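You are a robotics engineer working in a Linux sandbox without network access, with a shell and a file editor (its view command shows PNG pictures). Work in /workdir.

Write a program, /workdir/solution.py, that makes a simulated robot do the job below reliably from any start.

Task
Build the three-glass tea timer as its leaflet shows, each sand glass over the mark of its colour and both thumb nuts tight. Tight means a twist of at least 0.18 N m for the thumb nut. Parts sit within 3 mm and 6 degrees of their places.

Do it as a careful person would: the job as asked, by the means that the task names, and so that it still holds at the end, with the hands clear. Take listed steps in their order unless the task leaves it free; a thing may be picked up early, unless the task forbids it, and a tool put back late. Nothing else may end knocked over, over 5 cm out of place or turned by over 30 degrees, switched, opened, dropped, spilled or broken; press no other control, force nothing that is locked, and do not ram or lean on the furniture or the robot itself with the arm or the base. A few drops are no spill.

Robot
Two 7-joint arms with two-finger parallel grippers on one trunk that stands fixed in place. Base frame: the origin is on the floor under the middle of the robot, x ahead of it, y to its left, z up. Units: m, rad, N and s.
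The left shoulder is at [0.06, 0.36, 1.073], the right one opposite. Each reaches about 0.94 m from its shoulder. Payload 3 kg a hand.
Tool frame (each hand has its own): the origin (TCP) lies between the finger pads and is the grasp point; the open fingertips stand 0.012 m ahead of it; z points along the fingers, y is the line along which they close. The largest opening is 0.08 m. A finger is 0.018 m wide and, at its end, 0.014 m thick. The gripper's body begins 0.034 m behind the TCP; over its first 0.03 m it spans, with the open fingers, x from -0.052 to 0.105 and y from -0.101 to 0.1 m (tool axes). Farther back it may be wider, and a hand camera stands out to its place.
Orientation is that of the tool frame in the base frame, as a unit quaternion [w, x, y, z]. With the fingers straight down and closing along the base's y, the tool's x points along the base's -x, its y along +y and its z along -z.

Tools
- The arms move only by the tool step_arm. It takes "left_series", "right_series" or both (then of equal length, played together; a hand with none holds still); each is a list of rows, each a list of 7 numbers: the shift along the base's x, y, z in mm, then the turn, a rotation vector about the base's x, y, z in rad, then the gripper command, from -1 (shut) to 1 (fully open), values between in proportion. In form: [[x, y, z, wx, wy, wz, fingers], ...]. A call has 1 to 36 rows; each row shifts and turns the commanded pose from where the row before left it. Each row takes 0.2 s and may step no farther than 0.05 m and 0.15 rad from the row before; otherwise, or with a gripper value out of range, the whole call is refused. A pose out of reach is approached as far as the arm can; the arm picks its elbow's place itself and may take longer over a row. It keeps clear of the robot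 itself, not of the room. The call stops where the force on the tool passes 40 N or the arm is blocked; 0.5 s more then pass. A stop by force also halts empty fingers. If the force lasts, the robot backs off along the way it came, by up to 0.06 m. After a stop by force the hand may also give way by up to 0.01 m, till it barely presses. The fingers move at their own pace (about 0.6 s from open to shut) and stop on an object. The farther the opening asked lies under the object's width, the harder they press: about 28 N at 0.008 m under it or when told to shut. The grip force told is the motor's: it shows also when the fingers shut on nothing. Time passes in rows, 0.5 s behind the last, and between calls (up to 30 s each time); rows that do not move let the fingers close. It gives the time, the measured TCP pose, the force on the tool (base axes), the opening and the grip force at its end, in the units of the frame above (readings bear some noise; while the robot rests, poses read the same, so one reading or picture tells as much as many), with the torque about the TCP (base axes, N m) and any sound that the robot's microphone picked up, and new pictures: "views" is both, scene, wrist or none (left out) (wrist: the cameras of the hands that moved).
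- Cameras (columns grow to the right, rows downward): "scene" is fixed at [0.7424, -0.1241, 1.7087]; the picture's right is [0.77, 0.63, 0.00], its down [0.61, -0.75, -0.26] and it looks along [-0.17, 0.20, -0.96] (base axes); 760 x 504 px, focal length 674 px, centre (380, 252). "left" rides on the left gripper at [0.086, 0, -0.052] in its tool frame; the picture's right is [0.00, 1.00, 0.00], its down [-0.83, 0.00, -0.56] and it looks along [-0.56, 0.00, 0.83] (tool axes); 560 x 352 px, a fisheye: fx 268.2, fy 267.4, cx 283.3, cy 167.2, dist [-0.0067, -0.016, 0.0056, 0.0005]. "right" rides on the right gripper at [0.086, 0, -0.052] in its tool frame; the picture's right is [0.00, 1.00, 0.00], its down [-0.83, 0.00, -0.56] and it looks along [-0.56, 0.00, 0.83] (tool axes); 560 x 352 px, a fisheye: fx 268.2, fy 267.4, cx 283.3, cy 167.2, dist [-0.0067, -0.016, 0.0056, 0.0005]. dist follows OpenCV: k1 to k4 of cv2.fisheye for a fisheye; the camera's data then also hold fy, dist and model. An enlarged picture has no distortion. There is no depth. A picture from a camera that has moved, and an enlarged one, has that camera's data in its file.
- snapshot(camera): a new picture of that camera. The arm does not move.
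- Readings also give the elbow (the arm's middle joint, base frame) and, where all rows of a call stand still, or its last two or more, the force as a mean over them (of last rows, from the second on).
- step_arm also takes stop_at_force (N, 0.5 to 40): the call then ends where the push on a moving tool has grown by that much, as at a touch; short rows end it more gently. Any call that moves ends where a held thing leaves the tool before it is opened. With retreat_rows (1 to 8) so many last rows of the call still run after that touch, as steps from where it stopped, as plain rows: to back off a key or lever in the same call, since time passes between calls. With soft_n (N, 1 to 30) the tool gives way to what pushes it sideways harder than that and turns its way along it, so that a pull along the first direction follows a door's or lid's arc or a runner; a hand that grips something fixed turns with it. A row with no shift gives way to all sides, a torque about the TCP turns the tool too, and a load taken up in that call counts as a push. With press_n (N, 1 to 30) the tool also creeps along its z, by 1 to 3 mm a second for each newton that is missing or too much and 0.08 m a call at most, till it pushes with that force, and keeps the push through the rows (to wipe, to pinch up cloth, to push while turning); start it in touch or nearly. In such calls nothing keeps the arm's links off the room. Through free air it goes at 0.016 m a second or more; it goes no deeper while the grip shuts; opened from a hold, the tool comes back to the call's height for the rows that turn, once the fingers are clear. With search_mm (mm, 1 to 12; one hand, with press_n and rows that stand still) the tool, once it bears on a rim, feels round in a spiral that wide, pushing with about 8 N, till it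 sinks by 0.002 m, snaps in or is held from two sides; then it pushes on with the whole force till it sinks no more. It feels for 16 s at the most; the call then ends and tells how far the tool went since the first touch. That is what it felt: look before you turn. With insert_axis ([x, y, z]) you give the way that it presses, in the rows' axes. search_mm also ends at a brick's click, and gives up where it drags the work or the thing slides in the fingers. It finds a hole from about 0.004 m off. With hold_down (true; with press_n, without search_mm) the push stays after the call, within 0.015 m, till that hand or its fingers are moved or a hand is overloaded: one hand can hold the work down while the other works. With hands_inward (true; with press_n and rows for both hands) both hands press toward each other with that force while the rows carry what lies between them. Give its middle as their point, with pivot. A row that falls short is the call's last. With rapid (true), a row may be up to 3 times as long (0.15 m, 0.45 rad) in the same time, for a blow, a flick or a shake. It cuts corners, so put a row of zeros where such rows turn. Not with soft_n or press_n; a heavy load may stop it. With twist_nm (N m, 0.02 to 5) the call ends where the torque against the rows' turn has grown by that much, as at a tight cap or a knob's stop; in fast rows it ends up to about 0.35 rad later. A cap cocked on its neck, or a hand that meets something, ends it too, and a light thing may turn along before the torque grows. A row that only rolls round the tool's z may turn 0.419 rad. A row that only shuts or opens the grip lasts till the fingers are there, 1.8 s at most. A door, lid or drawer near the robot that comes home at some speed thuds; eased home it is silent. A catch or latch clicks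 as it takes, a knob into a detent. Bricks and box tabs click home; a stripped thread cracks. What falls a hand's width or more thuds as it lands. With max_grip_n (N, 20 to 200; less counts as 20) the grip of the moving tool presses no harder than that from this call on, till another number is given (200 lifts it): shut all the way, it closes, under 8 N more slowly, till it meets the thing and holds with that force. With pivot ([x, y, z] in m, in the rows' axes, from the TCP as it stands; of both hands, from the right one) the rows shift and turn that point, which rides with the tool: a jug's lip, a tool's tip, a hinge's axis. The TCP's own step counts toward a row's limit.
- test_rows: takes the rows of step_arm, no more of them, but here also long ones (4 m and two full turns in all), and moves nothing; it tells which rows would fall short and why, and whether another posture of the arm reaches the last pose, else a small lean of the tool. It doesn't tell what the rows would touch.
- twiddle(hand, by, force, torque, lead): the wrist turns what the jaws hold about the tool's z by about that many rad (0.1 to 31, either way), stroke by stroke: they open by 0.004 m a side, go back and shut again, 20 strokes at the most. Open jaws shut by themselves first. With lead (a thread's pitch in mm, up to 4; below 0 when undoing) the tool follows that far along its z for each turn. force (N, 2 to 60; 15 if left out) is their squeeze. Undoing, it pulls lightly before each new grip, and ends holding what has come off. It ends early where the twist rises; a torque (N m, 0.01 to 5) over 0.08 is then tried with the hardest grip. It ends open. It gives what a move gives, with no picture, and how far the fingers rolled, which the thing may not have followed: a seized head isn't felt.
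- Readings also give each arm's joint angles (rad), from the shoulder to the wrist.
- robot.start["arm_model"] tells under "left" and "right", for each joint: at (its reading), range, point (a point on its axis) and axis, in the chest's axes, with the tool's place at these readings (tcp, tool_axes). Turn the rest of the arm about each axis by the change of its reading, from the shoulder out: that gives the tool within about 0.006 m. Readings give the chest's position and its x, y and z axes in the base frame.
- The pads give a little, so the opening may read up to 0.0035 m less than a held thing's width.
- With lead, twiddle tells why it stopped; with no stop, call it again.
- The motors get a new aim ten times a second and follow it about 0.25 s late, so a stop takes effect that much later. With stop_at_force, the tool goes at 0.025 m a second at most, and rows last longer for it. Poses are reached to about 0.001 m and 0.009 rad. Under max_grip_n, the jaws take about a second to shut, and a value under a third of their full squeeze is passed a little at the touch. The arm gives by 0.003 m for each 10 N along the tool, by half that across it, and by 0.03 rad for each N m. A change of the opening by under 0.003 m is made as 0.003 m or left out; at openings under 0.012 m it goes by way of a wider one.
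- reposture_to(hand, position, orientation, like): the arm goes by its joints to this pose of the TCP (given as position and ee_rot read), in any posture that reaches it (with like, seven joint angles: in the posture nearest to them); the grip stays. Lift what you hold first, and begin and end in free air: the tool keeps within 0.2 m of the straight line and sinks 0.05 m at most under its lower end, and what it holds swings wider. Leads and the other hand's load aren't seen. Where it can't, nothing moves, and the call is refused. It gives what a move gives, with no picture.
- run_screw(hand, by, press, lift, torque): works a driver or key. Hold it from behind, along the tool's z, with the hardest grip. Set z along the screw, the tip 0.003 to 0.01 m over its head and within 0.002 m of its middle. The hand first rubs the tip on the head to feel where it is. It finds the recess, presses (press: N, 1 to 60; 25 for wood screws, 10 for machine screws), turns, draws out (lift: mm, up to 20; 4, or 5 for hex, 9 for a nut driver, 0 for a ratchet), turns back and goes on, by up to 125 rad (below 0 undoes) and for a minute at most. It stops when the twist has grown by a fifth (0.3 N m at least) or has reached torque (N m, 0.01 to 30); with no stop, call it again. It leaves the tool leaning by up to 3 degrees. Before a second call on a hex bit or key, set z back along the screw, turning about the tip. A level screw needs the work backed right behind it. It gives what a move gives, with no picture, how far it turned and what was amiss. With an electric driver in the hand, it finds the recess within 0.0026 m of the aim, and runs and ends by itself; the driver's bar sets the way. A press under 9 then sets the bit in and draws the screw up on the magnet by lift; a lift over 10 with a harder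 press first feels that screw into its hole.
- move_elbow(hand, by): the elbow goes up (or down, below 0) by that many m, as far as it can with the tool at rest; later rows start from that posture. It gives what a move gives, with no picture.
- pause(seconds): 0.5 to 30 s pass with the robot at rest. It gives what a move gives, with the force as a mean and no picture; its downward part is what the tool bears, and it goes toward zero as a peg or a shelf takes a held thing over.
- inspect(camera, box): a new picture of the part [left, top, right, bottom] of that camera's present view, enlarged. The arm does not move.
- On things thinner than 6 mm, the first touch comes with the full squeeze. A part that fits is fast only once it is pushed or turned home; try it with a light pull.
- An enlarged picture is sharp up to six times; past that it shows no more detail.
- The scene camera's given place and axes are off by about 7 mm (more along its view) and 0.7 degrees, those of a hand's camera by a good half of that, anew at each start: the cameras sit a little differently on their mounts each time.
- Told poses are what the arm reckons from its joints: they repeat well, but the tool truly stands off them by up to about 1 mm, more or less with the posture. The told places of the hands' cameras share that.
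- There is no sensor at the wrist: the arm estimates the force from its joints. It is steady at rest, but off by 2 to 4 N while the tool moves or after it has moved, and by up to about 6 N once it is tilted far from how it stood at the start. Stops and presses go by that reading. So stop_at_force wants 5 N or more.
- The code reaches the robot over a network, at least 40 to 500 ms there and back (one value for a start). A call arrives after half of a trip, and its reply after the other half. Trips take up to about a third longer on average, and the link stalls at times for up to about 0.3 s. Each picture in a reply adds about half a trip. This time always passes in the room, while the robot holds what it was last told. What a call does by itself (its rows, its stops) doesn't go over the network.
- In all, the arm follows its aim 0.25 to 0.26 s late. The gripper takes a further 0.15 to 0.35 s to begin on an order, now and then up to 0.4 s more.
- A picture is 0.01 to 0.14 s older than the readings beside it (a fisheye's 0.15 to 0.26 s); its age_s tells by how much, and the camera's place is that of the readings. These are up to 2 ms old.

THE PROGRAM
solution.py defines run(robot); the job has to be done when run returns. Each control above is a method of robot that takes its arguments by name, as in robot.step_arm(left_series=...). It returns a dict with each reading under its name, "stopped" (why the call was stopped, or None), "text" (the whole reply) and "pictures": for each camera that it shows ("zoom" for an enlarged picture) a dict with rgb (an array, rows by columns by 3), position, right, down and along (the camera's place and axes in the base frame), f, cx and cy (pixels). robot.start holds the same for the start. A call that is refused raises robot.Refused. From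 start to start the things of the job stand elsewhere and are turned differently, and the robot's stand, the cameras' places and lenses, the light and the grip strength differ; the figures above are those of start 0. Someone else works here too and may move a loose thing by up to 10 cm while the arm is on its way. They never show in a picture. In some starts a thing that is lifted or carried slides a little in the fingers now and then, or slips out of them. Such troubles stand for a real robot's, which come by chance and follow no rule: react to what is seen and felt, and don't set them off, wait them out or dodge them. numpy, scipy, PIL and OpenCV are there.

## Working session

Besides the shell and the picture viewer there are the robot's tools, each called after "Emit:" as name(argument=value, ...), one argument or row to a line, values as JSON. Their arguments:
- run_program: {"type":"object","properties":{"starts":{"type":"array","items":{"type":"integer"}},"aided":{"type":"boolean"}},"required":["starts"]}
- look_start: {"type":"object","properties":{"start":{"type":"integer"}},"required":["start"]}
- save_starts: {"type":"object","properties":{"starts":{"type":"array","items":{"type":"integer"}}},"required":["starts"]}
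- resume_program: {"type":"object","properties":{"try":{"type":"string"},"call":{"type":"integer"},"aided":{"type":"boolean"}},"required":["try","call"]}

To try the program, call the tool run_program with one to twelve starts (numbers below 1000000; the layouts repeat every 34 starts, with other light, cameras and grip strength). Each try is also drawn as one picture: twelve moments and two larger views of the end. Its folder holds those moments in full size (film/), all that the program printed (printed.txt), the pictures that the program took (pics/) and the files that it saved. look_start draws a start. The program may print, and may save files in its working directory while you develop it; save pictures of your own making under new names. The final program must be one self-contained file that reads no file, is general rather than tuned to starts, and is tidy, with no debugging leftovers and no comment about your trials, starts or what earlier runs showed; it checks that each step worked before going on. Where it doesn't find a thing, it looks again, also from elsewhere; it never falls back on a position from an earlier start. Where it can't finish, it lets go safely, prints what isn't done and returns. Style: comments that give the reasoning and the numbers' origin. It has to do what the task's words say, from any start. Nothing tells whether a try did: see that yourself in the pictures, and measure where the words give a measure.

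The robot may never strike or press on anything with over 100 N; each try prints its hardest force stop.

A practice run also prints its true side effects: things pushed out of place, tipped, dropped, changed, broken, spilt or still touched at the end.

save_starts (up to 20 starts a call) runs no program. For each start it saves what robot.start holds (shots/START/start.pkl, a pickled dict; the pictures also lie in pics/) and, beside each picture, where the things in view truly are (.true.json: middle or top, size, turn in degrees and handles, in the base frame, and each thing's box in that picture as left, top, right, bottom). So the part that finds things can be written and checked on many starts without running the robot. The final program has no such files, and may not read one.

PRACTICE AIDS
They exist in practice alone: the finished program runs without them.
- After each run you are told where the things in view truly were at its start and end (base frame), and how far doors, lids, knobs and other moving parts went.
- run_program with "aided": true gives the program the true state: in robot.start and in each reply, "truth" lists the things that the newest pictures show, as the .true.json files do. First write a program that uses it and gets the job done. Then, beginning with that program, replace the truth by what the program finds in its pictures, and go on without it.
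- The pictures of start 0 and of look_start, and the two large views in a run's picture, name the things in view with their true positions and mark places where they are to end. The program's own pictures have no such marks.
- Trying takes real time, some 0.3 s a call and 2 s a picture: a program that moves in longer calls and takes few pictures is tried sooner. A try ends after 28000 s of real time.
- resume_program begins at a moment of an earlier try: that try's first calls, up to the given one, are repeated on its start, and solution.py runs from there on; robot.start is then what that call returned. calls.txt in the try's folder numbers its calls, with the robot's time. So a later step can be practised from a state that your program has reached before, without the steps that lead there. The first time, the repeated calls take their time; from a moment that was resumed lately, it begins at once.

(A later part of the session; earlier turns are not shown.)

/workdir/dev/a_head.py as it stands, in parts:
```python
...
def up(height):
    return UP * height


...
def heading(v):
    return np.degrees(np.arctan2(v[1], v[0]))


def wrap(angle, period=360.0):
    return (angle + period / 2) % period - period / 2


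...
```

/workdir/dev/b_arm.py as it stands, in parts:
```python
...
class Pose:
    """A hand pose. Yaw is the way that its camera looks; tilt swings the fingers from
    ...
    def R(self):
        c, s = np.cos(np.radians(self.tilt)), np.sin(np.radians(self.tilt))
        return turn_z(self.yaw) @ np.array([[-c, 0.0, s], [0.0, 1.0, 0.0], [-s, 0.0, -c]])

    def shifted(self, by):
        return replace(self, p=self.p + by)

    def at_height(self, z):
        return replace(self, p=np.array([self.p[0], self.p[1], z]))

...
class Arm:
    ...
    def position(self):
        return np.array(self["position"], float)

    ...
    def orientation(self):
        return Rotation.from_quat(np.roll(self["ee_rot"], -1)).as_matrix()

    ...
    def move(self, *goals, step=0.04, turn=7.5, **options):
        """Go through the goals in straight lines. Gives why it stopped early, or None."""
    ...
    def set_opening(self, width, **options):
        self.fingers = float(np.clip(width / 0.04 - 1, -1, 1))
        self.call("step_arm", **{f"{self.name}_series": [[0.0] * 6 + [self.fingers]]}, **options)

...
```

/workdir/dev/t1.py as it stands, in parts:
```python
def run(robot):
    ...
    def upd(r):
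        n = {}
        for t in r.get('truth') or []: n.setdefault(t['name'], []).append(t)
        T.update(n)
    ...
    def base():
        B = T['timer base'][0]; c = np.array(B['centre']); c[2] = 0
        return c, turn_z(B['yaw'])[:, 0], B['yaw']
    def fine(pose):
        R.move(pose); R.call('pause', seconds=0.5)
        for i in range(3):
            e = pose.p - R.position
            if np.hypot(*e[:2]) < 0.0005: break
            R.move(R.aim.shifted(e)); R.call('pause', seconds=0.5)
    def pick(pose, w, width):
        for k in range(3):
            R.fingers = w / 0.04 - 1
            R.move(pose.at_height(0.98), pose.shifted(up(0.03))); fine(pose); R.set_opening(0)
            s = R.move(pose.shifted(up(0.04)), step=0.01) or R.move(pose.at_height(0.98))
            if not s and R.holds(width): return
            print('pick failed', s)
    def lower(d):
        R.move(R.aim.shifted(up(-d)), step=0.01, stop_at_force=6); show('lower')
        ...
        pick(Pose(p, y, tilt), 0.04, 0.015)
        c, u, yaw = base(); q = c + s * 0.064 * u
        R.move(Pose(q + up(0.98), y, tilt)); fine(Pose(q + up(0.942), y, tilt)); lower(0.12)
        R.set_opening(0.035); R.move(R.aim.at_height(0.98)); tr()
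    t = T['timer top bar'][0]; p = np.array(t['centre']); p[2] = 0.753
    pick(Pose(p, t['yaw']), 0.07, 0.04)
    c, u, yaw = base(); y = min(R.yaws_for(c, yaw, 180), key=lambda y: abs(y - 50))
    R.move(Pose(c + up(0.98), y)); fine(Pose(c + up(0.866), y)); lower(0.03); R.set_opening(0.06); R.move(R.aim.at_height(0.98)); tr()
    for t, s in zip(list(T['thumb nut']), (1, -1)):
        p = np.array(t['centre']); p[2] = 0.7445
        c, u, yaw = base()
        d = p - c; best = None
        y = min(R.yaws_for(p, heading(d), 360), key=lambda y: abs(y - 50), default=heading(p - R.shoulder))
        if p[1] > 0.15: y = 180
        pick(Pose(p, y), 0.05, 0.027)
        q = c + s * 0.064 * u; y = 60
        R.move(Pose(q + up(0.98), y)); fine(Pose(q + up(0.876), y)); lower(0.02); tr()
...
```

Emit:
run_program(
  starts=[8,27,2],
  aided=true,
)

```text
start 8: the program ran to its end; ended at 192 s after 140 calls; force stops 15, the hardest at 57 N; side effects: none; picture: runs/012_start8/film.png
truly, at the start (base frame, m): timer base middle [0.563, 0.066, 0.793], turned -110.0 degrees; green sand glass middle [0.442, -0.041, 0.787], turned -11.0 degrees; yellow sand glass middle [0.313, -0.016, 0.787], turned -11.0 degrees; red sand glass middle [0.377, -0.029, 0.787], turned -11.0 degrees; timer pillar middle [0.738, 0.094, 0.787], turned 11.0 degrees; timer pillar middle [0.807, 0.107, 0.787], turned 11.0 degrees; timer top bar middle [0.368, 0.139, 0.751], turned -7.0 degrees; thumb nut middle [0.65, 0.013, 0.738], turned -108.0 degrees; thumb nut middle [0.624, 0.19, 0.738], turned -71.0 degrees; leaflet middle [0.549, 0.341, 0.863], turned 5.0 degrees; sand glass rack middle [0.377, -0.029, 0.738], turned -11.0 degrees; ribbed rest middle [0.368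, 0.139, 0.738], turned -7.0 degrees; peg board middle [0.773, 0.1, 0.747], turned 11.0 degrees
truly, at the end (base frame, m): timer base middle [0.56, 0.066, 0.793], turned -109.0 degrees; green sand glass middle [0.442, -0.041, 0.787], turned -11.0 degrees; yellow sand glass middle [0.313, -0.016, 0.787], turned -11.0 degrees; red sand glass middle [0.377, -0.029, 0.787], turned -11.0 degrees; timer pillar middle [0.538, 0.005, 0.793], turned 12.0 degrees; timer pillar middle [0.58, 0.126, 0.793], turned 12.0 degrees; timer top bar middle [0.559, 0.065, 0.843], turned 71.0 degrees; thumb nut middle [0.65, 0.013, 0.738], turned -108.0 degrees; thumb nut middle [0.573, 0.105, 0.861], turned 30.0 degrees; leaflet middle [0.548, 0.35, 0.863], turned 6.0 degrees; sand glass rack middle [0.377, -0.029, 0.738], turned -11.0 degrees
t"]
     [([0.563, 0.067, 0.793], -110.0, 0), ([0.563, 0.067, 0.843], 70.0, 0), ([0.65, 0.013, 0.738], -108.0, 0), ([0.624, 0.19, 0.738], -71.0, 0)]
pick failed None
pick failed None
pick failed None
lower 134.8 [0.5411 0.0068 0.8687] yaw 59.8 F [-1.3, -0.4, 3.5] M [0.06, -0.13, -0.05] 0.0 33.4 ["right joints allow a turn about the tool's z of: [3.142, -3.84]", 'stops so far: 15, the hardest at 57 N', "stopped in row 3 (right hand): the force on the tool changed by as much as was asked; the commanded pose now lies on the row's line, as far along as the tool got"]
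     [([0.561, 0.065, 0.793], -111.0, 0), ([0.56, 0.065, 0.843], 69.0, 0), ([0.65, 0.013, 0.738], -108.0, 0), ([0.624, 0.19, 0.738], -71.0, 0)]
twiddle 137.1 [0.5411 0.0069 0.8687] yaw 59.7 F [-0.3, 0.7, 0.5] M [0.06, -0.13, -0.06] 0.0 33.1 ['stops so far: 15, the hardest at 57 N', 'fingers rolled: 0.0', 'strokes: 0', 'stopped: the jaws are shut, and hold nothing']
[0.623, 0.445, 0.028, 2.023, -0.01, 0.661, -0.387]
     [([0.561, 0.065, 0.793], -111.0, 0), ([0.56, 0.065, 0.843], 69.0, 0), ([0.65, 0.013, 0.738], -108.0, 0), ([0.624, 0.19, 0.738], -71.0, 0)]
     [([0.561, 0.065, 0.793], -111.0, 0), ([0.56, 0.065, 0.843], 69.0, 0), ([0.65, 0.013, 0.738], -108.0, 0), ([0.624, 0.19, 0.738], -71.0, 0)]
lower 164.1 [0.5847 0.1253 0.8702] yaw 60.2 F [0.0, 0.3, -0.5] M [0.08, -0.07, 0.04] 0.0257 42.9 ["right joints allow a turn about the tool's z of: [2.618, -3.665]", 'stops so far: 15, the hardest at 57 N', "stopped in row 3 (right hand): the force on the tool changed by as much as was asked; the commanded pose now lies on the row's line, as far along as the tool got"]
     [([0.56, 0.066, 0.793], -109.0, 0), ([0.56, 0.065, 0.843], 72.0, 0), ([0.65, 0.013, 0.738], -108.0, 0), ([0.585, 0.125, 0.864], 169.0, 3)]
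twiddle 185.9 [0.5847 0.1241 0.8671] yaw 110.0 F [-0.6, 1.3, -0.3] M [-0.02, -0.05, -0.05] 0.0142 16.5 ['stops so far: 15, the hardest at 57 N', 'fingers rolled: 2.269', 'strokes: 2', 'stopped: the grip shut on nothing']
[0.552, 0.759, 0.244, 1.501, -0.222, 0.906, -1.051]
     [([0.56, 0.066, 0.793], -109.0, 0), ([0.56, 0.065, 0.844], 71.0, 7), ([0.65, 0.013, 0.738], -108.0, 0), ([0.591, 0.111, 0.861], 29.0, 95)]
     [([0.56, 0.066, 0.793], -109.0, 0), ([0.559, 0.065, 0.843], 71.0, 0), ([0.65, 0.013, 0.738], -108.0, 0), ([0.573, 0.105, 0.861], 30.0, 90)]
     [([0.56, 0.066, 0.793], -109.0, 0), ([0.559, 0.065, 0.843], 71.0, 0), ([0.65, 0.013, 0.738], -108.0, 0), ([0.573, 0.105, 0.861], 30.0, 90)]

start 27: the program ran to its end; ended at 400 s after 142 calls; force stops 15, the hardest at 60 N; side effects: none; picture: runs/012_start27/film.png
truly, at the start (base frame, m): timer base middle [0.531, 0.063, 0.793], turned -67.0 degrees; green sand glass middle [0.447, -0.076, 0.787], turned 5.0 degrees; yellow sand glass middle [0.316, -0.089, 0.787], turned 5.0 degrees; red sand glass middle [0.381, -0.082, 0.787], turned 5.0 degrees; timer pillar middle [0.708, -0.078, 0.787], turned -7.0 degrees; timer pillar middle [0.778, -0.087, 0.787], turned -7.0 degrees; timer top bar middle [0.372, 0.0, 0.751], turned -6.0 degrees; thumb nut middle [0.645, 0.065, 0.738], turned -99.0 degrees; thumb nut middle [0.595, -0.08, 0.738], turned -147.0 degrees; leaflet middle [0.589, 0.276, 0.863], turned -1.0 degrees; peg board middle [0.743, -0.083, 0.747], turned -7.0 degrees; sand glass rack middle [0.381, -0.082, 0.738], turned 5.0 degrees
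truly, at the end (base frame, m): timer base middle [0.498, -0.035, 0.793], turned 13.0 degrees; green sand glass middle [0.404, -0.002, 0.787], turned 41.0 degrees; yellow sand glass middle [0.305, -0.089, 0.787], turned 43.0 degrees; red sand glass middle [0.355, -0.046, 0.787], turned 43.0 degrees; timer pillar middle [0.559, -0.021, 0.793], turned 75.0 degrees; timer pillar middle [0.435, -0.05, 0.793], turned 73.0 degrees; timer top bar middle [0.342, 0.03, 0.751], turned 20.0 degrees; thumb nut middle [0.56, -0.021, 0.856], turned 44.0 degrees; thumb nut middle [0.414, -0.094, 0.738], turned -8.0 degrees; leaflet middle [0.589, 0.276, 0.863], turned -1.0 degrees; sand glass rack middle [0.353, -0.045, 0.738], turned 42.0 degrees
0.05, -0.09] 0.0403 0.0 ['stops so far: 15, the hardest at 60 N', 'fingers rolled: 18.5', 'strokes: 7']
[1.208, 0.569, -0.611, 1.948, 0.483, 0.782, 2.077]
     [([0.536, 0.065, 0.793], -76.0, 0), ([0.372, 0.0, 0.751], -6.0, 0), ([0.551, 0.003, 0.859], -19.0, 0), ([0.595, -0.08, 0.738], -147.0, 0)]
twiddle 287.5 [0.5534 0.0017 0.8683] yaw -101.6 F [-0.3, -0.6, -0.6] M [0.03, 0.09, 0.0] 0.0411 0.0 ['stops so far: 15, the hardest at 60 N', 'fingers rolled: 15.708', 'strokes: 6']
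[1.244, 0.576, -0.646, 1.96, 0.51, 0.771, 2.073]
     [([0.536, 0.064, 0.793], -76.0, 0), ([0.372, 0.0, 0.751], -6.0, 0), ([0.551, 0.002, 0.857], 164.0, 0), ([0.595, -0.08, 0.738], -147.0, 0)]
twiddle 340.7 [0.5514 0.0009 0.8656] yaw -51.4 F [-0.8, 0.4, -0.1] M [-0.04, -0.07, 0.19] 0.0 22.9 ['stops so far: 15, the hardest at 60 N', 'fingers rolled: 8.552', 'strokes: 4', 'stopped: the grip shut on nothing']
[0.852, 0.475, -0.227, 1.997, 0.182, 0.682, 1.407]
     [([0.498, -0.036, 0.793], 13.0, 0), ([0.342, 0.03, 0.751], 20.0, 0), ([0.56, -0.021, 0.856], 44.0, 0), ([0.414, -0.094, 0.738], -8.0, 0)]
     [([0.498, -0.036, 0.793], 13.0, 0), ([0.342, 0.03, 0.751], 20.0, 0), ([0.56, -0.021, 0.856], 44.0, 0), ([0.414, -0.094, 0.738], -8.0, 0)]
pick failed None
pick failed None
pick failed None
lower 386.9 [ 0.4359 -0.0499  0.868 ] yaw 59.8 F [-1.1, -0.1, 1.3] M [-0.26, 0.09, 0.09] 0.0 24.9 ["right joints allow a turn about the tool's z of: [3.142, -4.014]", 'stops so far: 15, the hardest at 60 N', "stopped in row 3 (right hand): the force on the tool changed by as much as was asked; the commanded pose now lies on the row's line, as far along as the tool got"]
     [([0.498, -0.035, 0.793], 13.0, 0), ([0.342, 0.03, 0.751], 20.0, 0), ([0.56, -0.021, 0.856], 44.0, 0), ([0.414, -0.094, 0.738], -8.0, 0)]
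twiddle 390.4 [ 0.436  -0.0497  0.868 ] yaw 59.8 F [-0.9, 0.6, -0.4] M [-0.24, 0.1, 0.09] 0.0 25.1 ['stops so far: 15, the hardest at 60 N', 'fingers rolled: 0.0', 'strokes: 0', 'stopped: the jaws are shut, and hold nothing']
[0.747, 0.183, -0.054, 2.447, 0.019, 0.51, -0.37]
     [([0.498, -0.035, 0.793], 13.0, 0), ([0.342, 0.03, 0.751], 20.0, 0), ([0.56, -0.021, 0.856], 44.0, 0), ([0.414, -0.094, 0.738], -8.0, 0)]
     [([0.498, -0.035, 0.793], 13.0, 0), ([0.342, 0.03, 0.751], 20.0, 0), ([0.56, -0.021, 0.856], 44.0, 0), ([0.414, -0.094, 0.738], -8.0, 0)]
     [([0.498, -0.035, 0.793], 13.0, 0), ([0.342, 0.03, 0.751], 20.0, 0), ([0.56, -0.021, 0.856], 44.0, 0), ([0.414, -0.094, 0.738], -8.0, 0)]

start 2: the program ran to its end; ended at 308 s after 153 calls; force stops 15, the hardest at 58 N; side effects: none; picture: runs/012_start2/film.png
truly, at the start (base frame, m): timer base middle [0.62, -0.054, 0.793], turned -44.0 degrees; green sand glass middle [0.448, -0.073, 0.787], turned 7.0 degrees; yellow sand glass middle [0.317, -0.089, 0.787], turned 7.0 degrees; red sand glass middle [0.382, -0.081, 0.787], turned 7.0 degrees; timer pillar middle [0.719, 0.079, 0.787], turned 1.0 degrees; timer pillar middle [0.789, 0.08, 0.787], turned 1.0 degrees; timer top bar middle [0.44, 0.055, 0.751], turned -22.0 degrees; thumb nut middle [0.497, 0.137, 0.738], turned 99.0 degrees; thumb nut middle [0.585, 0.059, 0.738], turned 39.0 degrees; leaflet middle [0.622, 0.351, 0.863], turned -2.0 degrees; sand glass rack middle [0.382, -0.081, 0.738], turned 7.0 degrees; peg board middle [0.754, 0.08, 0.747], turned 1.0 degrees; ribbed rest middle [0.44, 0.055, 0.738], turned -22.0 degrees
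truly, at the end (base frame, m): timer base middle [0.615, -0.053, 0.793], turned -48.0 degrees; green sand glass middle [0.448, -0.073, 0.787], turned 7.0 degrees; yellow sand glass middle [0.317, -0.089, 0.787], turned 7.0 degrees; red sand glass middle [0.382, -0.081, 0.787], turned 7.0 degrees; timer pillar middle [0.658, -0.1, 0.793], turned -3.0 degrees; timer pillar middle [0.573, -0.005, 0.793], turned -3.0 degrees; timer top bar middle [0.615, -0.052, 0.843], turned 132.0 degrees; thumb nut middle [0.658, -0.1, 0.859], turned -144.0 degrees; thumb nut middle [0.585, 0.059, 0.738], turned 39.0 degrees; leaflet middle [0.622, 0.351, 0.863], turned -2.0 degrees; sand glass rack middle [0.382, -0.081, 0.738], turned 7.0 degrees
, -0.054, 0.843], 132.0, 0), ([0.658, -0.102, 0.859], -144.0, 0), ([0.585, 0.059, 0.738], 39.0, 0)]
pick failed None
pick failed None
pick failed None
lower 283.9 [ 0.5737 -0.006   0.8684] yaw 60.1 F [-0.1, -1.0, -0.6] M [0.1, -0.08, 0.09] 0.0 30.7 ["right joints allow a turn about the tool's z of: [3.142, -3.84]", 'stops so far: 15, the hardest at 58 N', "stopped in row 3 (right hand): the force on the tool changed by as much as was asked; the commanded pose now lies on the row's line, as far along as the tool got"]
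     [([0.615, -0.053, 0.793], -48.0, 0), ([0.615, -0.053, 0.843], 132.0, 0), ([0.658, -0.1, 0.859], -144.0, 0), ([0.585, 0.059, 0.738], 39.0, 0)]
twiddle 286.2 [ 0.5738 -0.006   0.8684] yaw 60.1 F [-0.8, -1.5, -0.3] M [0.15, -0.16, 0.12] 0.0 30.2 ['stops so far: 15, the hardest at 58 N', 'fingers rolled: 0.0', 'strokes: 0', 'stopped: the jaws are shut, and hold nothing']
[0.37, 0.504, 0.243, 1.943, -0.175, 0.703, -0.332]
     [([0.615, -0.053, 0.793], -48.0, 0), ([0.615, -0.053, 0.843], 132.0, 0), ([0.658, -0.1, 0.859], -144.0, 0), ([0.585, 0.059, 0.738], 39.0, 0)]
twist 293.8 [ 0.5754 -0.0052  0.8691] yaw 2.9 F [-4.9, -4.8, 23.5] M [0.22, -0.09, -0.15] 0.0 30.3 ["right joints allow a turn about the tool's z of: [2.094, -4.712]", 'stops so far: 15, the hardest at 58 N']
pause 294.9 [ 0.5753 -0.0053  0.8691] yaw 2.9 F [-5.3, -5.1, 24.1] M [0.23, -0.09, -0.17] 0.0 30.5 ['stops so far: 15, the hardest at 58 N']
     [([0.617, -0.051, 0.794], -48.0, 2), ([0.618, -0.05, 0.844], 131.0, 2), ([0.661, -0.098, 0.86], -144.0, 2), ([0.585, 0.059, 0.738], 39.0, 0)]
twist 300.8 [ 0.5751 -0.0047  0.8689] yaw -22.0 F [-1.2, -1.1, -0.6] M [0.13, -0.08, 0.11] 0.0 30.8 ["right joints allow a turn about the tool's z of: [1.571, -5.236]", 'stops so far: 15, the hardest at 58 N', 'stopped in row 18 (right hand): the torque grew by the amount asked; the commanded pose is now the measured one']
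pause 301.8 [ 0.5752 -0.005   0.8693] yaw -22.1 F [-1.7, -0.3, -0.5] M [0.01, -0.04, 0.1] 0.0 30.3 ['stops so far: 15, the hardest at 58 N']
     [([0.615, -0.053, 0.793], -48.0, 0), ([0.615, -0.052, 0.843], 132.0, 0), ([0.658, -0.1, 0.859], -144.0, 0), ([0.585, 0.059, 0.738], 39.0, 0)]
     [([0.615, -0.053, 0.793], -48.0, 0), ([0.615, -0.052, 0.843], 132.0, 0), ([0.658, -0.1, 0.859], -144.0, 0), ([0.585, 0.059, 0.738], 39.0, 0)]
     [([0.615, -0.053, 0.793], -48.0, 0), ([0.615, -0.052, 0.843], 132.0, 0), ([0.658, -0.1, 0.859], -144.0, 0), ([0.585, 0.059, 0.738], 39.0, 0)]
```

```bash
cd /workdir; for s in 8 27 2; do echo == $s; cut -c1-330 runs/012_start$s/printed.txt | sed 's/right joints allow[^]]*\]//; s/; the commanded pose now lies.*//' | head -42; done; head -c 3000 runs/012_start8/calls.txt
```

```text
== 8
A
lower 22.4 [0.5415 0.0067 0.8302] yaw 33.8 F [-0.3, 0.3, 0.7] M [-0.05, 0.0, -0.02] 0.0147 43.1 ["", "stopped in row 12 (right hand): the force on the tool changed by as much as was asked
     [([0.563, 0.066, 0.793], -110.0, 0), ([0.368, 0.139, 0.751], -7.0, 0), ([0.65, 0.013, 0.738], -108.0, 0), ([0.624, 0.19, 0.738], -71.0, 0)]
lower 50.4 [0.5848 0.1266 0.8302] yaw 31.9 F [1.1, 0.4, 1.0] M [-0.01, 0.11, -0.06] 0.0147 43.5 ["", "stopped in row 12 (right hand): the force on the tool changed by as much as was asked
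     [([0.563, 0.067, 0.793], -110.0, 0), ([0.368, 0.139, 0.751], -7.0, 0), ([0.65, 0.013, 0.738], -108.0, 0), ([0.624, 0.19, 0.738], -71.0, 0)]
lower 77.1 [0.5635 0.0669 0.8454] yaw 70.0 F [-1.9, 1.3, 0.0] M [-0.11, -0.12, 0.06] 0.0392 43.6 ["", "stopped in row 4 (right hand): the force on the tool changed by as much as was asked
     [([0.563, 0.067, 0.793], -110.0, 0), ([0.563, 0.067, 0.843], 70.0, 0), ([0.65, 0.013, 0.738], -108.0, 0), ([0.624, 0.19, 0.738], -71.0, 0)]
pick failed None
pick failed None
pick failed None
lower 134.8 [0.5411 0.0068 0.8687] yaw 59.8 F [-1.3, -0.4, 3.5] M [0.06, -0.13, -0.05] 0.0 33.4 ["", 'stops so far: 15, the hardest at 57 N', "stopped in row 3 (right hand): the force on the tool changed by as much as was asked
     [([0.561, 0.065, 0.793], -111.0, 0), ([0.56, 0.065, 0.843], 69.0, 0), ([0.65, 0.013, 0.738], -108.0, 0), ([0.624, 0.19, 0.738], -71.0, 0)]
twiddle 137.1 [0.5411 0.0069 0.8687] yaw 59.7 F [-0.3, 0.7, 0.5] M [0.06, -0.13, -0.06] 0.0 33.1 ['stops so far: 15, the hardest at 57 N', 'fingers rolled: 0.0', 'strokes: 0', 'stopped: the jaws are shut, and hold nothing']
[0.623, 0.445, 0.028, 2.023, -0.01, 0.661, -0.387]
     [([0.561, 0.065, 0.793], -111.0, 0), ([0.56, 0.065, 0.843], 69.0, 0), ([0.65, 0.013, 0.738], -108.0, 0), ([0.624, 0.19, 0.738], -71.0, 0)]
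     [([0.561, 0.065, 0.793], -111.0, 0), ([0.56, 0.065, 0.843], 69.0, 0), ([0.65, 0.013, 0.738], -108.0, 0), ([0.624, 0.19, 0.738], -71.0, 0)]
lower 164.1 [0.5847 0.1253 0.8702] yaw 60.2 F [0.0, 0.3, -0.5] M [0.08, -0.07, 0.04] 0.0257 42.9 ["", 'stops so far: 15, the hardest at 57 N', "stopped in row 3 (right hand): the force on the tool changed by as much as was asked
     [([0.56, 0.066, 0.793], -109.0, 0), ([0.56, 0.065, 0.843], 72.0, 0), ([0.65, 0.013, 0.738], -108.0, 0), ([0.585, 0.125, 0.864], 169.0, 3)]
twiddle 185.9 [0.5847 0.1241 0.8671] yaw 110.0 F [-0.6, 1.3, -0.3] M [-0.02, -0.05, -0.05] 0.0142 16.5 ['stops so far: 15, the hardest at 57 N', 'fingers rolled: 2.269', 'strokes: 2', 'stopped: the grip shut on nothing']
[0.552, 0.759, 0.244, 1.501, -0.222, 0.906, -1.051]
     [([0.56, 0.066, 0.793], -109.0, 0), ([0.56, 0.065, 0.844], 71.0, 7), ([0.65, 0.013, 0.738], -108.0, 0), ([0.591, 0.111, 0.861], 29.0, 95)]
     [([0.56, 0.066, 0.793], -109.0, 0), ([0.559, 0.065, 0.843], 71.0, 0), ([0.65, 0.013, 0.738], -108.0, 0), ([0.573, 0.105, 0.861], 30.0, 90)]
     [([0.56, 0.066, 0.793], -109.0, 0), ([0.559, 0.065, 0.843], 71.0, 0), ([0.65, 0.013, 0.738], -108.0, 0), ([0.573, 0.105, 0.861], 30.0, 90)]
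== 27
A
lower 25.3 [0.5565 0.0042 0.8305] yaw 23.6 F [0.9, -0.1, -1.2] M [-0.06, 0.14, 0.29] 0.0143 36.2 ["", "stopped in row 12 (right hand): the force on the tool changed by as much as was asked
     [([0.531, 0.063, 0.793], -67.0, 0), ([0.372, 0.0, 0.751], -6.0, 0), ([0.645, 0.065, 0.738], -99.0, 0), ([0.595, -0.08, 0.738], -147.0, 0)]
lower 51.0 [0.507  0.1218 0.8301] yaw 20.9 F [-0.4, 0.1, 0.2] M [-0.21, 0.12, 0.13] 0.0145 36.4 ["", "stopped in row 12 (right hand): the force on the tool changed by as much as was asked
     [([0.531, 0.063, 0.793], -67.0, 0), ([0.372, 0.0, 0.751], -6.0, 0), ([0.645, 0.065, 0.738], -99.0, 0), ([0.595, -0.08, 0.738], -147.0, 0)]
pick failed None
pick failed None
pick failed None
lower 123.0 [0.531  0.0632 0.8364] yaw 112.9 F [1.4, 0.0, 1.0] M [-0.25, 0.17, 0.18] 0.0 27.7 ["", 'stops so far: 15, the hardest at 60 N']
     [([0.531, 0.063, 0.793], -67.0, 0), ([0.372, 0.0, 0.751], -6.0, 0), ([0.645, 0.065, 0.738], -99.0, 0), ([0.595, -0.08, 0.738], -147.0, 0)]
lower 155.3 [0.5559 0.0042 0.8702] yaw 60.2 F [-0.5, 0.6, -0.6] M [-0.07, -0.12, 0.1] 0.0257 35.6 ["", 'stops so far: 15, the hardest at 60 N', "stopped in row 3 (right hand): the force on the tool changed by as much as was asked
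     [([0.531, 0.062, 0.793], -67.0, 0), ([0.372, 0.0, 0.751], -6.0, 0), ([0.556, 0.004, 0.862], -43.0, 0), ([0.595, -0.08, 0.738], -147.0, 0)]
twiddle 222.2 [0.5545 0.0038 0.8692] yaw -100.9 F [0.5, -0.1, 0.0] M [0.18, 0.05, -0.09] 0.0403 0.0 ['stops so far: 15, the hardest at 60 N', 'fingers rolled: 18.5', 'strokes: 7']
[1.208, 0.569, -0.611, 1.948, 0.483, 0.782, 2.077]
     [([0.536, 0.065, 0.793], -76.0, 0), ([0.372, 0.0, 0.751], -6.0, 0), ([0.551, 0.003, 0.859], -19.0, 0), ([0.595, -0.08, 0.738], -147.0, 0)]
twiddle 287.5 [0.5534 0.0017 0.8683] yaw -101.6 F [-0.3, -0.6, -0.6] M [0.03, 0.09, 0.0] 0.0411 0.0 ['stops so far: 15, the hardest at 60 N', 'fingers rolled: 15.708', 'strokes: 6']
[1.244, 0.576, -0.646, 1.96, 0.51, 0.771, 2.073]
     [([0.536, 0.064, 0.793], -76.0, 0), ([0.372, 0.0, 0.751], -6.0, 0), ([0.551, 0.002, 0.857], 164.0, 0), ([0.595, -0.08, 0.738], -147.0, 0)]
twiddle 340.7 [0.5514 0.0009 0.8656] yaw -51.4 F [-0.8, 0.4, -0.1] M [-0.04, -0.07, 0.19] 0.0 22.9 ['stops so far: 15, the hardest at 60 N', 'fingers rolled: 8.552', 'strokes: 4', 'stopped: the grip shut on nothing']
[0.852, 0.475, -0.227, 1.997, 0.182, 0.682, 1.407]
     [([0.498, -0.036, 0.793], 13.0, 0), ([0.342, 0.03, 0.751], 20.0, 0), ([0.56, -0.021, 0.856], 44.0, 0), ([0.414, -0.094, 0.738], -8.0, 0)]
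     [([0.498, -0.036, 0.793], 13.0, 0), ([0.342, 0.03, 0.751], 20.0, 0), ([0.56, -0.021, 0.856], 44.0, 0), ([0.414, -0.094, 0.738], -8.0, 0)]
pick failed None
pick failed None
pick failed None
lower 386.9 [ 0.4359 -0.0499  0.868 ] yaw 59.8 F [-1.1, -0.1, 1.3] M [-0.26, 0.09, 0.09] 0.0 24.9 ["", 'stops so far: 15, the hardest at 60 N', "stopped in row 3 (right hand): the force on the tool changed by as much as was asked
     [([0.498, -0.035, 0.793], 13.0, 0), ([0.342, 0.03, 0.751], 20.0, 0), ([0.56, -0.021, 0.856], 44.0, 0), ([0.414, -0.094, 0.738], -8.0, 0)]
twiddle 390.4 [ 0.436  -0.0497  0.868 ] yaw 59.8 F [-0.9, 0.6, -0.4] M [-0.24, 0.1, 0.09] 0.0 25.1 ['stops so far: 15, the hardest at 60 N', 'fingers rolled: 0.0', 'strokes: 0', 'stopped: the jaws are shut, and hold nothing']
[0.747, 0.183, -0.054, 2.447, 0.019, 0.51, -0.37]
     [([0.498, -0.035, 0.793], 13.0, 0), ([0.342, 0.03, 0.751], 20.0, 0), ([0.56, -0.021, 0.856], 44.0, 0), ([0.414, -0.094, 0.738], -8.0, 0)]
     [([0.498, -0.035, 0.793], 13.0, 0), ([0.342, 0.03, 0.751], 20.0, 0), ([0.56, -0.021, 0.856], 44.0, 0), ([0.414, -0.094, 0.738], -8.0, 0)]
     [([0.498, -0.035, 0.793], 13.0, 0), ([0.342, 0.03, 0.751], 20.0, 0), ([0.56, -0.021, 0.856], 44.0, 0), ([0.414, -0.094, 0.738], -8.0, 0)]
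== 2
C
lower 22.4 [ 0.6662 -0.098   0.8306] yaw 33.6 F [-1.1, -1.7, 0.1] M [0.22, -0.02, 0.03] 0.0143 39.4 ["", "stopped in row 12 (right hand): the force on the tool changed by as much as was asked
     [([0.62, -0.054, 0.793], -44.0, 0), ([0.44, 0.055, 0.751], -22.0, 0), ([0.497, 0.137, 0.738], 99.0, 0), ([0.585, 0.059, 0.738], 39.0, 0)]
lower 44.0 [ 0.5748 -0.0093  0.8296] yaw 31.1 F [-1.5, -2.1, 0.7] M [0.12, 0.23, 0.11] 0.0145 39.1 ["", "stopped in row 12 (right hand): the force on the tool changed by as much as was asked
     [([0.62, -0.054, 0.793], -44.0, 0), ([0.44, 0.055, 0.751], -22.0, 0), ([0.497, 0.137, 0.738], 99.0, 0), ([0.585, 0.059, 0.738], 39.0, 0)]
lower 70.2 [ 0.621  -0.0534  0.845 ] yaw 135.7 F [-2.0, -1.3, -0.1] M [0.3, -0.08, 0.0] 0.0393 38.8 ["", "stopped in row 4 (right hand): the force on the tool changed by as much as was asked
     [([0.62, -0.054, 0.793], -44.0, 0), ([0.62, -0.055, 0.843], 136.0, 0), ([0.497, 0.137, 0.738], 99.0, 0), ([0.585, 0.059, 0.738], 39.0, 0)]
lower 97.3 [ 0.666  -0.0986  0.8675] yaw 60.2 F [-1.4, -1.3, -0.5] M [0.3, -0.19, 0.01] 0.026 38.9 ["", "stopped in row 3 (right hand): the force on the tool changed by as much as was asked
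     [([0.62, -0.054, 0.793], -44.0, 0), ([0.621, -0.054, 0.843], 136.0, 0), ([0.666, -0.099, 0.862], 36.0, 0), ([0.585, 0.059, 0.738], 39.0, 0)]
twiddle 159.9 [ 0.665  -0.0983  0.8655] yaw 21.6 F [-1.0, -0.3, -0.2] M [-0.04, -0.1, -0.01] 0.0413 0.1 ['fingers rolled: 10.14', 'strokes: 8']
[0.33, 0.593, 0.087, 1.777, -0.07, 0.78, 0.075]
     [([0.621, -0.053, 0.793], -45.0, 0), ([0.621, -0.053, 0.843], 135.0, 0), ([0.666, -0.098, 0.86], 176.0, 0), ([0.585, 0.059, 0.738], 39.0, 0)]
twiddle 211.7 [ 0.664  -0.098   0.8644] yaw -2.9 F [-1.2, -1.1, -1.3] M [0.37, -0.22, -0.19] 0.0415 0.0 ['fingers rolled: 4.608', 'strokes: 8', 'stopped: the twist at the wrist rose to the torque asked for']
[0.379, 0.592, 0.031, 1.777, -0.01, 0.78, 0.464]
     [([0.62, -0.05, 0.793], -48.0, 0), ([0.62, -0.051, 0.843], 132.0, 0), ([0.662, -0.098, 0.86], -89.0, 0), ([0.585, 0.059, 0.738], 39.0, 0)]
twist 215.1 [ 0.6652 -0.0983  0.863 ] yaw -3.0 F [-1.9, -1.4, 0.9] M [0.21, -0.05, 0.03] 0.026 38.6 ["", 'stopped in row 6 (right hand): the torque grew by the amount asked; the commanded pose is now the measured one']
pause 216.1 [ 0.6653 -0.0982  0.863 ] yaw -2.9 F [-1.5, -1.6, 0.1] M [0.2, -0.05, 0.04] 0.026 38.5 []
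     [([0.62, -0.051, 0.793], -48.0, 0), ([0.621, -0.051, 0.843], 132.0, 0), ([0.663, -0.098, 0.86], -87.0, 0), ([0.585, 0.059, 0.738], 39.0, 0)]
twist 223.3 [ 0.6672 -0.0986  0.8626] yaw -60.0 F [-7.7, -8.7, 25.3] M [0.06, 0.19, -0.09] 0.026 38.9 [""]
pause 224.4 [ 0.6673 -0.0986  0.8625] yaw -60.0 F [-7.6, -8.5, 25.6] M [0.08, 0.16, -0.08] 0.026 38.5 []
     [([0.621, -0.051, 0.793], -46.0, 1), ([0.622, -0.051, 0.843], 134.0, 1), ([0.666, -0.097, 0.86], -144.0, 1), ([0.585, 0.059, 0.738], 39.0, 0)]
     [([0.616, -0.054, 0.793], -48.0, 0), ([0.616, -0.054, 0.843], 132.0, 0), ([0.658, -0.102, 0.859], -144.0, 0), ([0.585, 0.059, 0.738], 39.0, 0)]
pick failed None
pick failed None
pick failed None
lower 283.9 [ 0.5737 -0.006   0.8684] yaw 60.1 F [-0.1, -1.0, -0.6] M [0.1, -0.08, 0.09] 0.0 30.7 ["", 'stops so far: 15, the hardest at 58 N', "stopped in row 3 (right hand): the force on the tool changed by as much as was asked
     [([0.615, -0.053, 0.793], -48.0, 0), ([0.615, -0.053, 0.843], 132.0, 0), ([0.658, -0.1, 0.859], -144.0, 0), ([0.585, 0.059, 0.738], 39.0, 0)]
twiddle 286.2 [ 0.5738 -0.006   0.8684] yaw 60.1 F [-0.8, -1.5, -0.3] M [0.15, -0.16, 0.12] 0.0 30.2 ['stops so far: 15, the hardest at 58 N', 'fingers rolled: 0.0', 'strokes: 0', 'stopped: the jaws are shut, and hold nothing']
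[0.37, 0.504, 0.243, 1.943, -0.175, 0.703, -0.332]
     [([0.615, -0.053, 0.793], -48.0, 0), ([0.615, -0.053, 0.843], 132.0, 0), ([0.658, -0.1, 0.859], -144.0, 0), ([0.585, 0.059, 0.738], 39.0, 0)]
twist 293.8 [ 0.5754 -0.0052  0.8691] yaw 2.9 F [-4.9, -4.8, 23.5] M [0.22, -0.09, -0.15] 0.0 30.3 ["", 'stops so far: 15, the hardest at 58 N']
pause 294.9 [ 0.5753 -0.0053  0.8691] yaw 2.9 F [-5.3, -5.1, 24.1] M [0.23, -0.09, -0.17] 0.0 30.5 ['stops so far: 15, the hardest at 58 N']
     [([0.617, -0.051, 0.794], -48.0, 2), ([0.618, -0.05, 0.844], 131.0, 2), ([0.661, -0.098, 0.86], -144.0, 2), ([0.585, 0.059, 0.738], 39.0, 0)]
twist 300.8 [ 0.5751 -0.0047  0.8689] yaw -22.0 F [-1.2, -1.1, -0.6] M [0.13, -0.08, 0.11] 0.0 30.8 ["", 'stops so far: 15, the hardest at 58 N', 'stopped in row 18 (right hand): the torque grew by the amount asked; the commanded pose is now the measured one']
pause 301.8 [ 0.5752 -0.005   0.8693] yaw -22.1 F [-1.7, -0.3, -0.5] M [0.01, -0.04, 0.1] 0.0 30.3 ['stops so far: 15, the hardest at 58 N']
     [([0.615, -0.053, 0.793], -48.0, 0), ([0.615, -0.052, 0.843], 132.0, 0), ([0.658, -0.1, 0.859], -144.0, 0), ([0.585, 0.059, 0.738], 39.0, 0)]
     [([0.615, -0.053, 0.793], -48.0, 0), ([0.615, -0.052, 0.843], 132.0, 0), ([0.658, -0.1, 0.859], -144.0, 0), ([0.585, 0.059, 0.738], 39.0, 0)]
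     [([0.615, -0.053, 0.793], -48.0, 0), ([0.615, -0.052, 0.843], 132.0, 0), ([0.658, -0.1, 0.859], -144.0, 0), ([0.585, 0.059, 0.738], 39.0, 0)]
1 1.8 s step_arm
2 3.5 s step_arm
3 3.6 s snapshot
4 7.2 s step_arm
5 8.1 s step_arm
6 9.1 s pause
7 10.3 s step_arm
8 11.8 s step_arm
9 13.0 s step_arm
10 14.9 s step_arm
11 15.8 s step_arm
12 16.9 s pause
13 22.4 s step_arm
14 23.5 s step_arm
15 24.9 s step_arm
16 24.9 s snapshot
17 25.0 s snapshot
18 28.0 s step_arm
19 28.9 s step_arm
20 30.0 s pause
21 30.7 s step_arm
22 31.8 s pause
23 33.1 s step_arm
24 34.5 s step_arm
25 35.8 s step_arm
26 37.5 s step_arm
27 38.4 s step_arm
28 39.5 s pause
29 40.2 s step_arm
30 41.3 s pause
31 42.0 s step_arm
32 43.1 s pause
33 43.9 s step_arm
34 44.9 s pause
35 50.4 s step_arm
36 51.6 s step_arm
37 52.9 s step_arm
38 53.0 s snapshot
39 53.0 s snapshot
40 56.6 s step_arm
41 57.4 s step_arm
42 58.4 s pause
43 59.2 s step_arm
44 60.2 s pause
45 62.1 s step_arm
46 63.5 s step_arm
47 65.0 s step_arm
48 67.8 s step_arm
49 68.9 s step_arm
50 70.0 s pause
51 70.7 s step_arm
52 71.8 s pause
53 72.5 s step_arm
54 73.6 s pause
55 74.3 s step_arm
56 75.4 s pause
57 77.1 s step_arm
58 78.3 s step_arm
59 79.6 s step_arm
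60 79.7 s snapshot
61 79.8 s snapshot
62 84.5 s step_arm
63 85.5 s step_arm
64 86.5 s pause
65 87.5 s step_arm
66 88.6 s pause
67 89.6 s step_arm
68 90.7 s pause
69 91.7 s step_arm
70 92.8 s pause
71 94.2 s step_arm
72 95.1 s step_arm
73 96.8 s step_arm
74 99.6 s step_arm
75 100.6 s step_arm
76 101.7 s pause
77 102.7 s step_arm
78 103.7 s pause
79 104.8 s step_arm
80 105.8 s pause
81 106.8 s step_arm
82 107.8 s pause
83 109.2 s step_arm
84 110.1 s step_arm
85 111.7 s step_arm
86 114.2 s step_arm
87 115.1 s step_arm
88 116.2 s pause
89 117.2 s step_arm
90 118.2 s pause
91 119.3 s step_arm
92 120.3 s pause
93 121.4 s step_arm
94 122.5 s pause
95 123.8 s step_arm
96 124.8 s step_arm
97 126.3 s step_arm
98 129.5 s step_arm
99 130.6 s step_arm
100 131.7 s pause
101 132.4 s step_arm
102 133.5 s pause
103 134.8 s step_arm
104 134.9 s snapshot
105 135.0 s snapshot
106 137.1 s twiddle
107 137.1 s snapshot
108 137.2 s snapshot
109 138.4 s step_arm
110 139.6 s step_arm
111 139.6 s snapshot
112 139.7 s snapshot
113 144.9 s step_arm
114 145.7 s step_arm
115 146.7 s pause
116 147.5 s step_arm
117 148.5 s pause
118 149.3 s step_arm
119 150.3 s pause
120 151.1 s step_arm
121 152.1 s pause
122 153.8 s step_arm
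123 155.3 s step_arm
124 156.9 s step_arm
125 160.7 s step_arm
126 161.8 s step_arm
127 162.9 s pause
128 164.1 s step_arm
129 164.2 s snapshot
130 164.3 s snapshot
131 185.9 s twiddle
132 186.0 s snapshot
133 186.1 s snapshot
134 187.3 s step_arm
135 188.4 s step_arm
136 188.5 s snapshot
137 188.6 s snapshot
138 192.2 s step_arm
139 192.2 s snapshot
140 192.3 s snapshot
```

View /workdir/runs/012_start8/film.png

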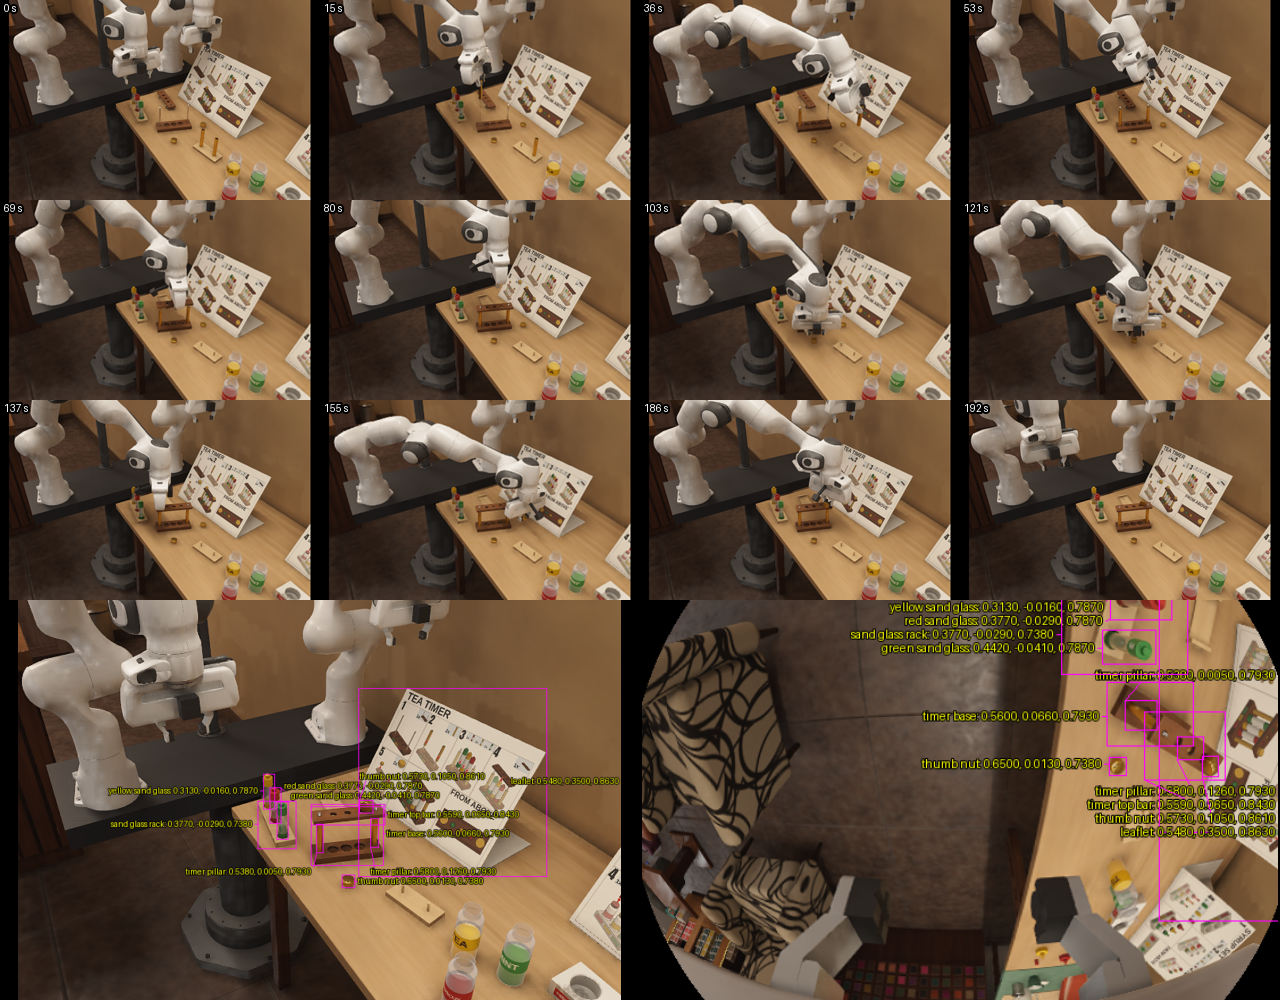

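```bash
cd /workdir; python3 - <<'E'
s=open('dev/t1.py').read()
i=s.index("    for t, s in zip(list(T['thumb nut'])")
s=s[:i]+'''    t = min(T['thumb nut'], key=lambda t: t['centre'][0])
    p = np.array(t['centre']); p[2] = 0.7445
    c, u, yaw = base()
    pick(Pose(p, 60), 0.05, 0.027)
    q = c + 0.064 * u; own = heading(q - R.shoulder); y = own + 170
    press = [10, 15, 20][int(abs(robot.start['pictures']['scene']['position'][0]) * 1e4) % 3]
    print('press', press)
    def st(tag):
        upd(robot.snapshot(camera='right')); r = R.readings
        n = max(T['thumb nut'], key=lambda t: t['centre'][2]); B = T['timer base'][0]
        print(tag, r['t'], R.position, round(heading([R.orientation[1,1], -R.orientation[0,1]]),1), 'F', R['wrist_force'], 'M', R['moment'], R['width'], 'nut', n['centre'], n['yaw'], n['tilt'], 'base', B['centre'][:2], B['yaw'], B['tilt'], 'rel', round(wrap(n['yaw'] - B['yaw'])), (r['stopped'] or '')[:60], r.get('sound', ''), R['joint angles'][2], flush=True)
        return n, B
    R.move(Pose(q + up(0.98), y)); fine(Pose(q + up(0.876), y)); lower(0.02); st('down')
    R.move(Pose(np.array([q[0], q[1], R.position[2]]), y))
    for k in range(14):
        a = R.aim
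        R.move(a.shifted(up(-0.001)))
        goal = Pose(a.p + up(-0.00175), a.yaw - 270)
        R.move(goal, turn=20); n, B = st('stroke')
        R.move(R.aim.shifted(up(0.001)))
        R.set_opening(0.036)
        R.move(Pose(R.aim.p, y), turn=20)
        R.set_opening(0); n, B = st('regrip')
        if n['centre'][2] < 0.8575: break
    rel = None; still = 0
    for k in range(4):
        a = R.aim
        R.move(a.shifted(up(-0.0003 * press)), step=0.001); st('pressed')
        for j in range(27):
            R.move(Pose(R.aim.p + up(-0.001 / 36), R.aim.yaw - 10), turn=3); n, B = st('turn')
            r = wrap(n['yaw'] - B['yaw'])
            still += rel is not None and abs(wrap(r - rel)) < 5; rel = r
            if still >= 3: break
        if still >= 3: break
        R.move(R.aim.shifted(up(0.0003 * press))); R.set_opening(0.036); R.move(Pose(R.aim.p, y), turn=20); R.set_opening(0)
    print(R.readings['text'])
    for j in range(16):
        R.move(Pose(R.aim.p, R.aim.yaw + 5), turn=2.5); st('undo')
    R.move(R.aim.shifted(up(0.0003 * press)));R.set_opening(0.05); R.move(R.aim.at_height(0.98))
    print('\\n' * 1500)
'''
open('dev/t2.py','w').write(s)
E
cat dev/a_head.py dev/b_arm.py dev/t2.py > solution.py
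```

```text
(no output)
```

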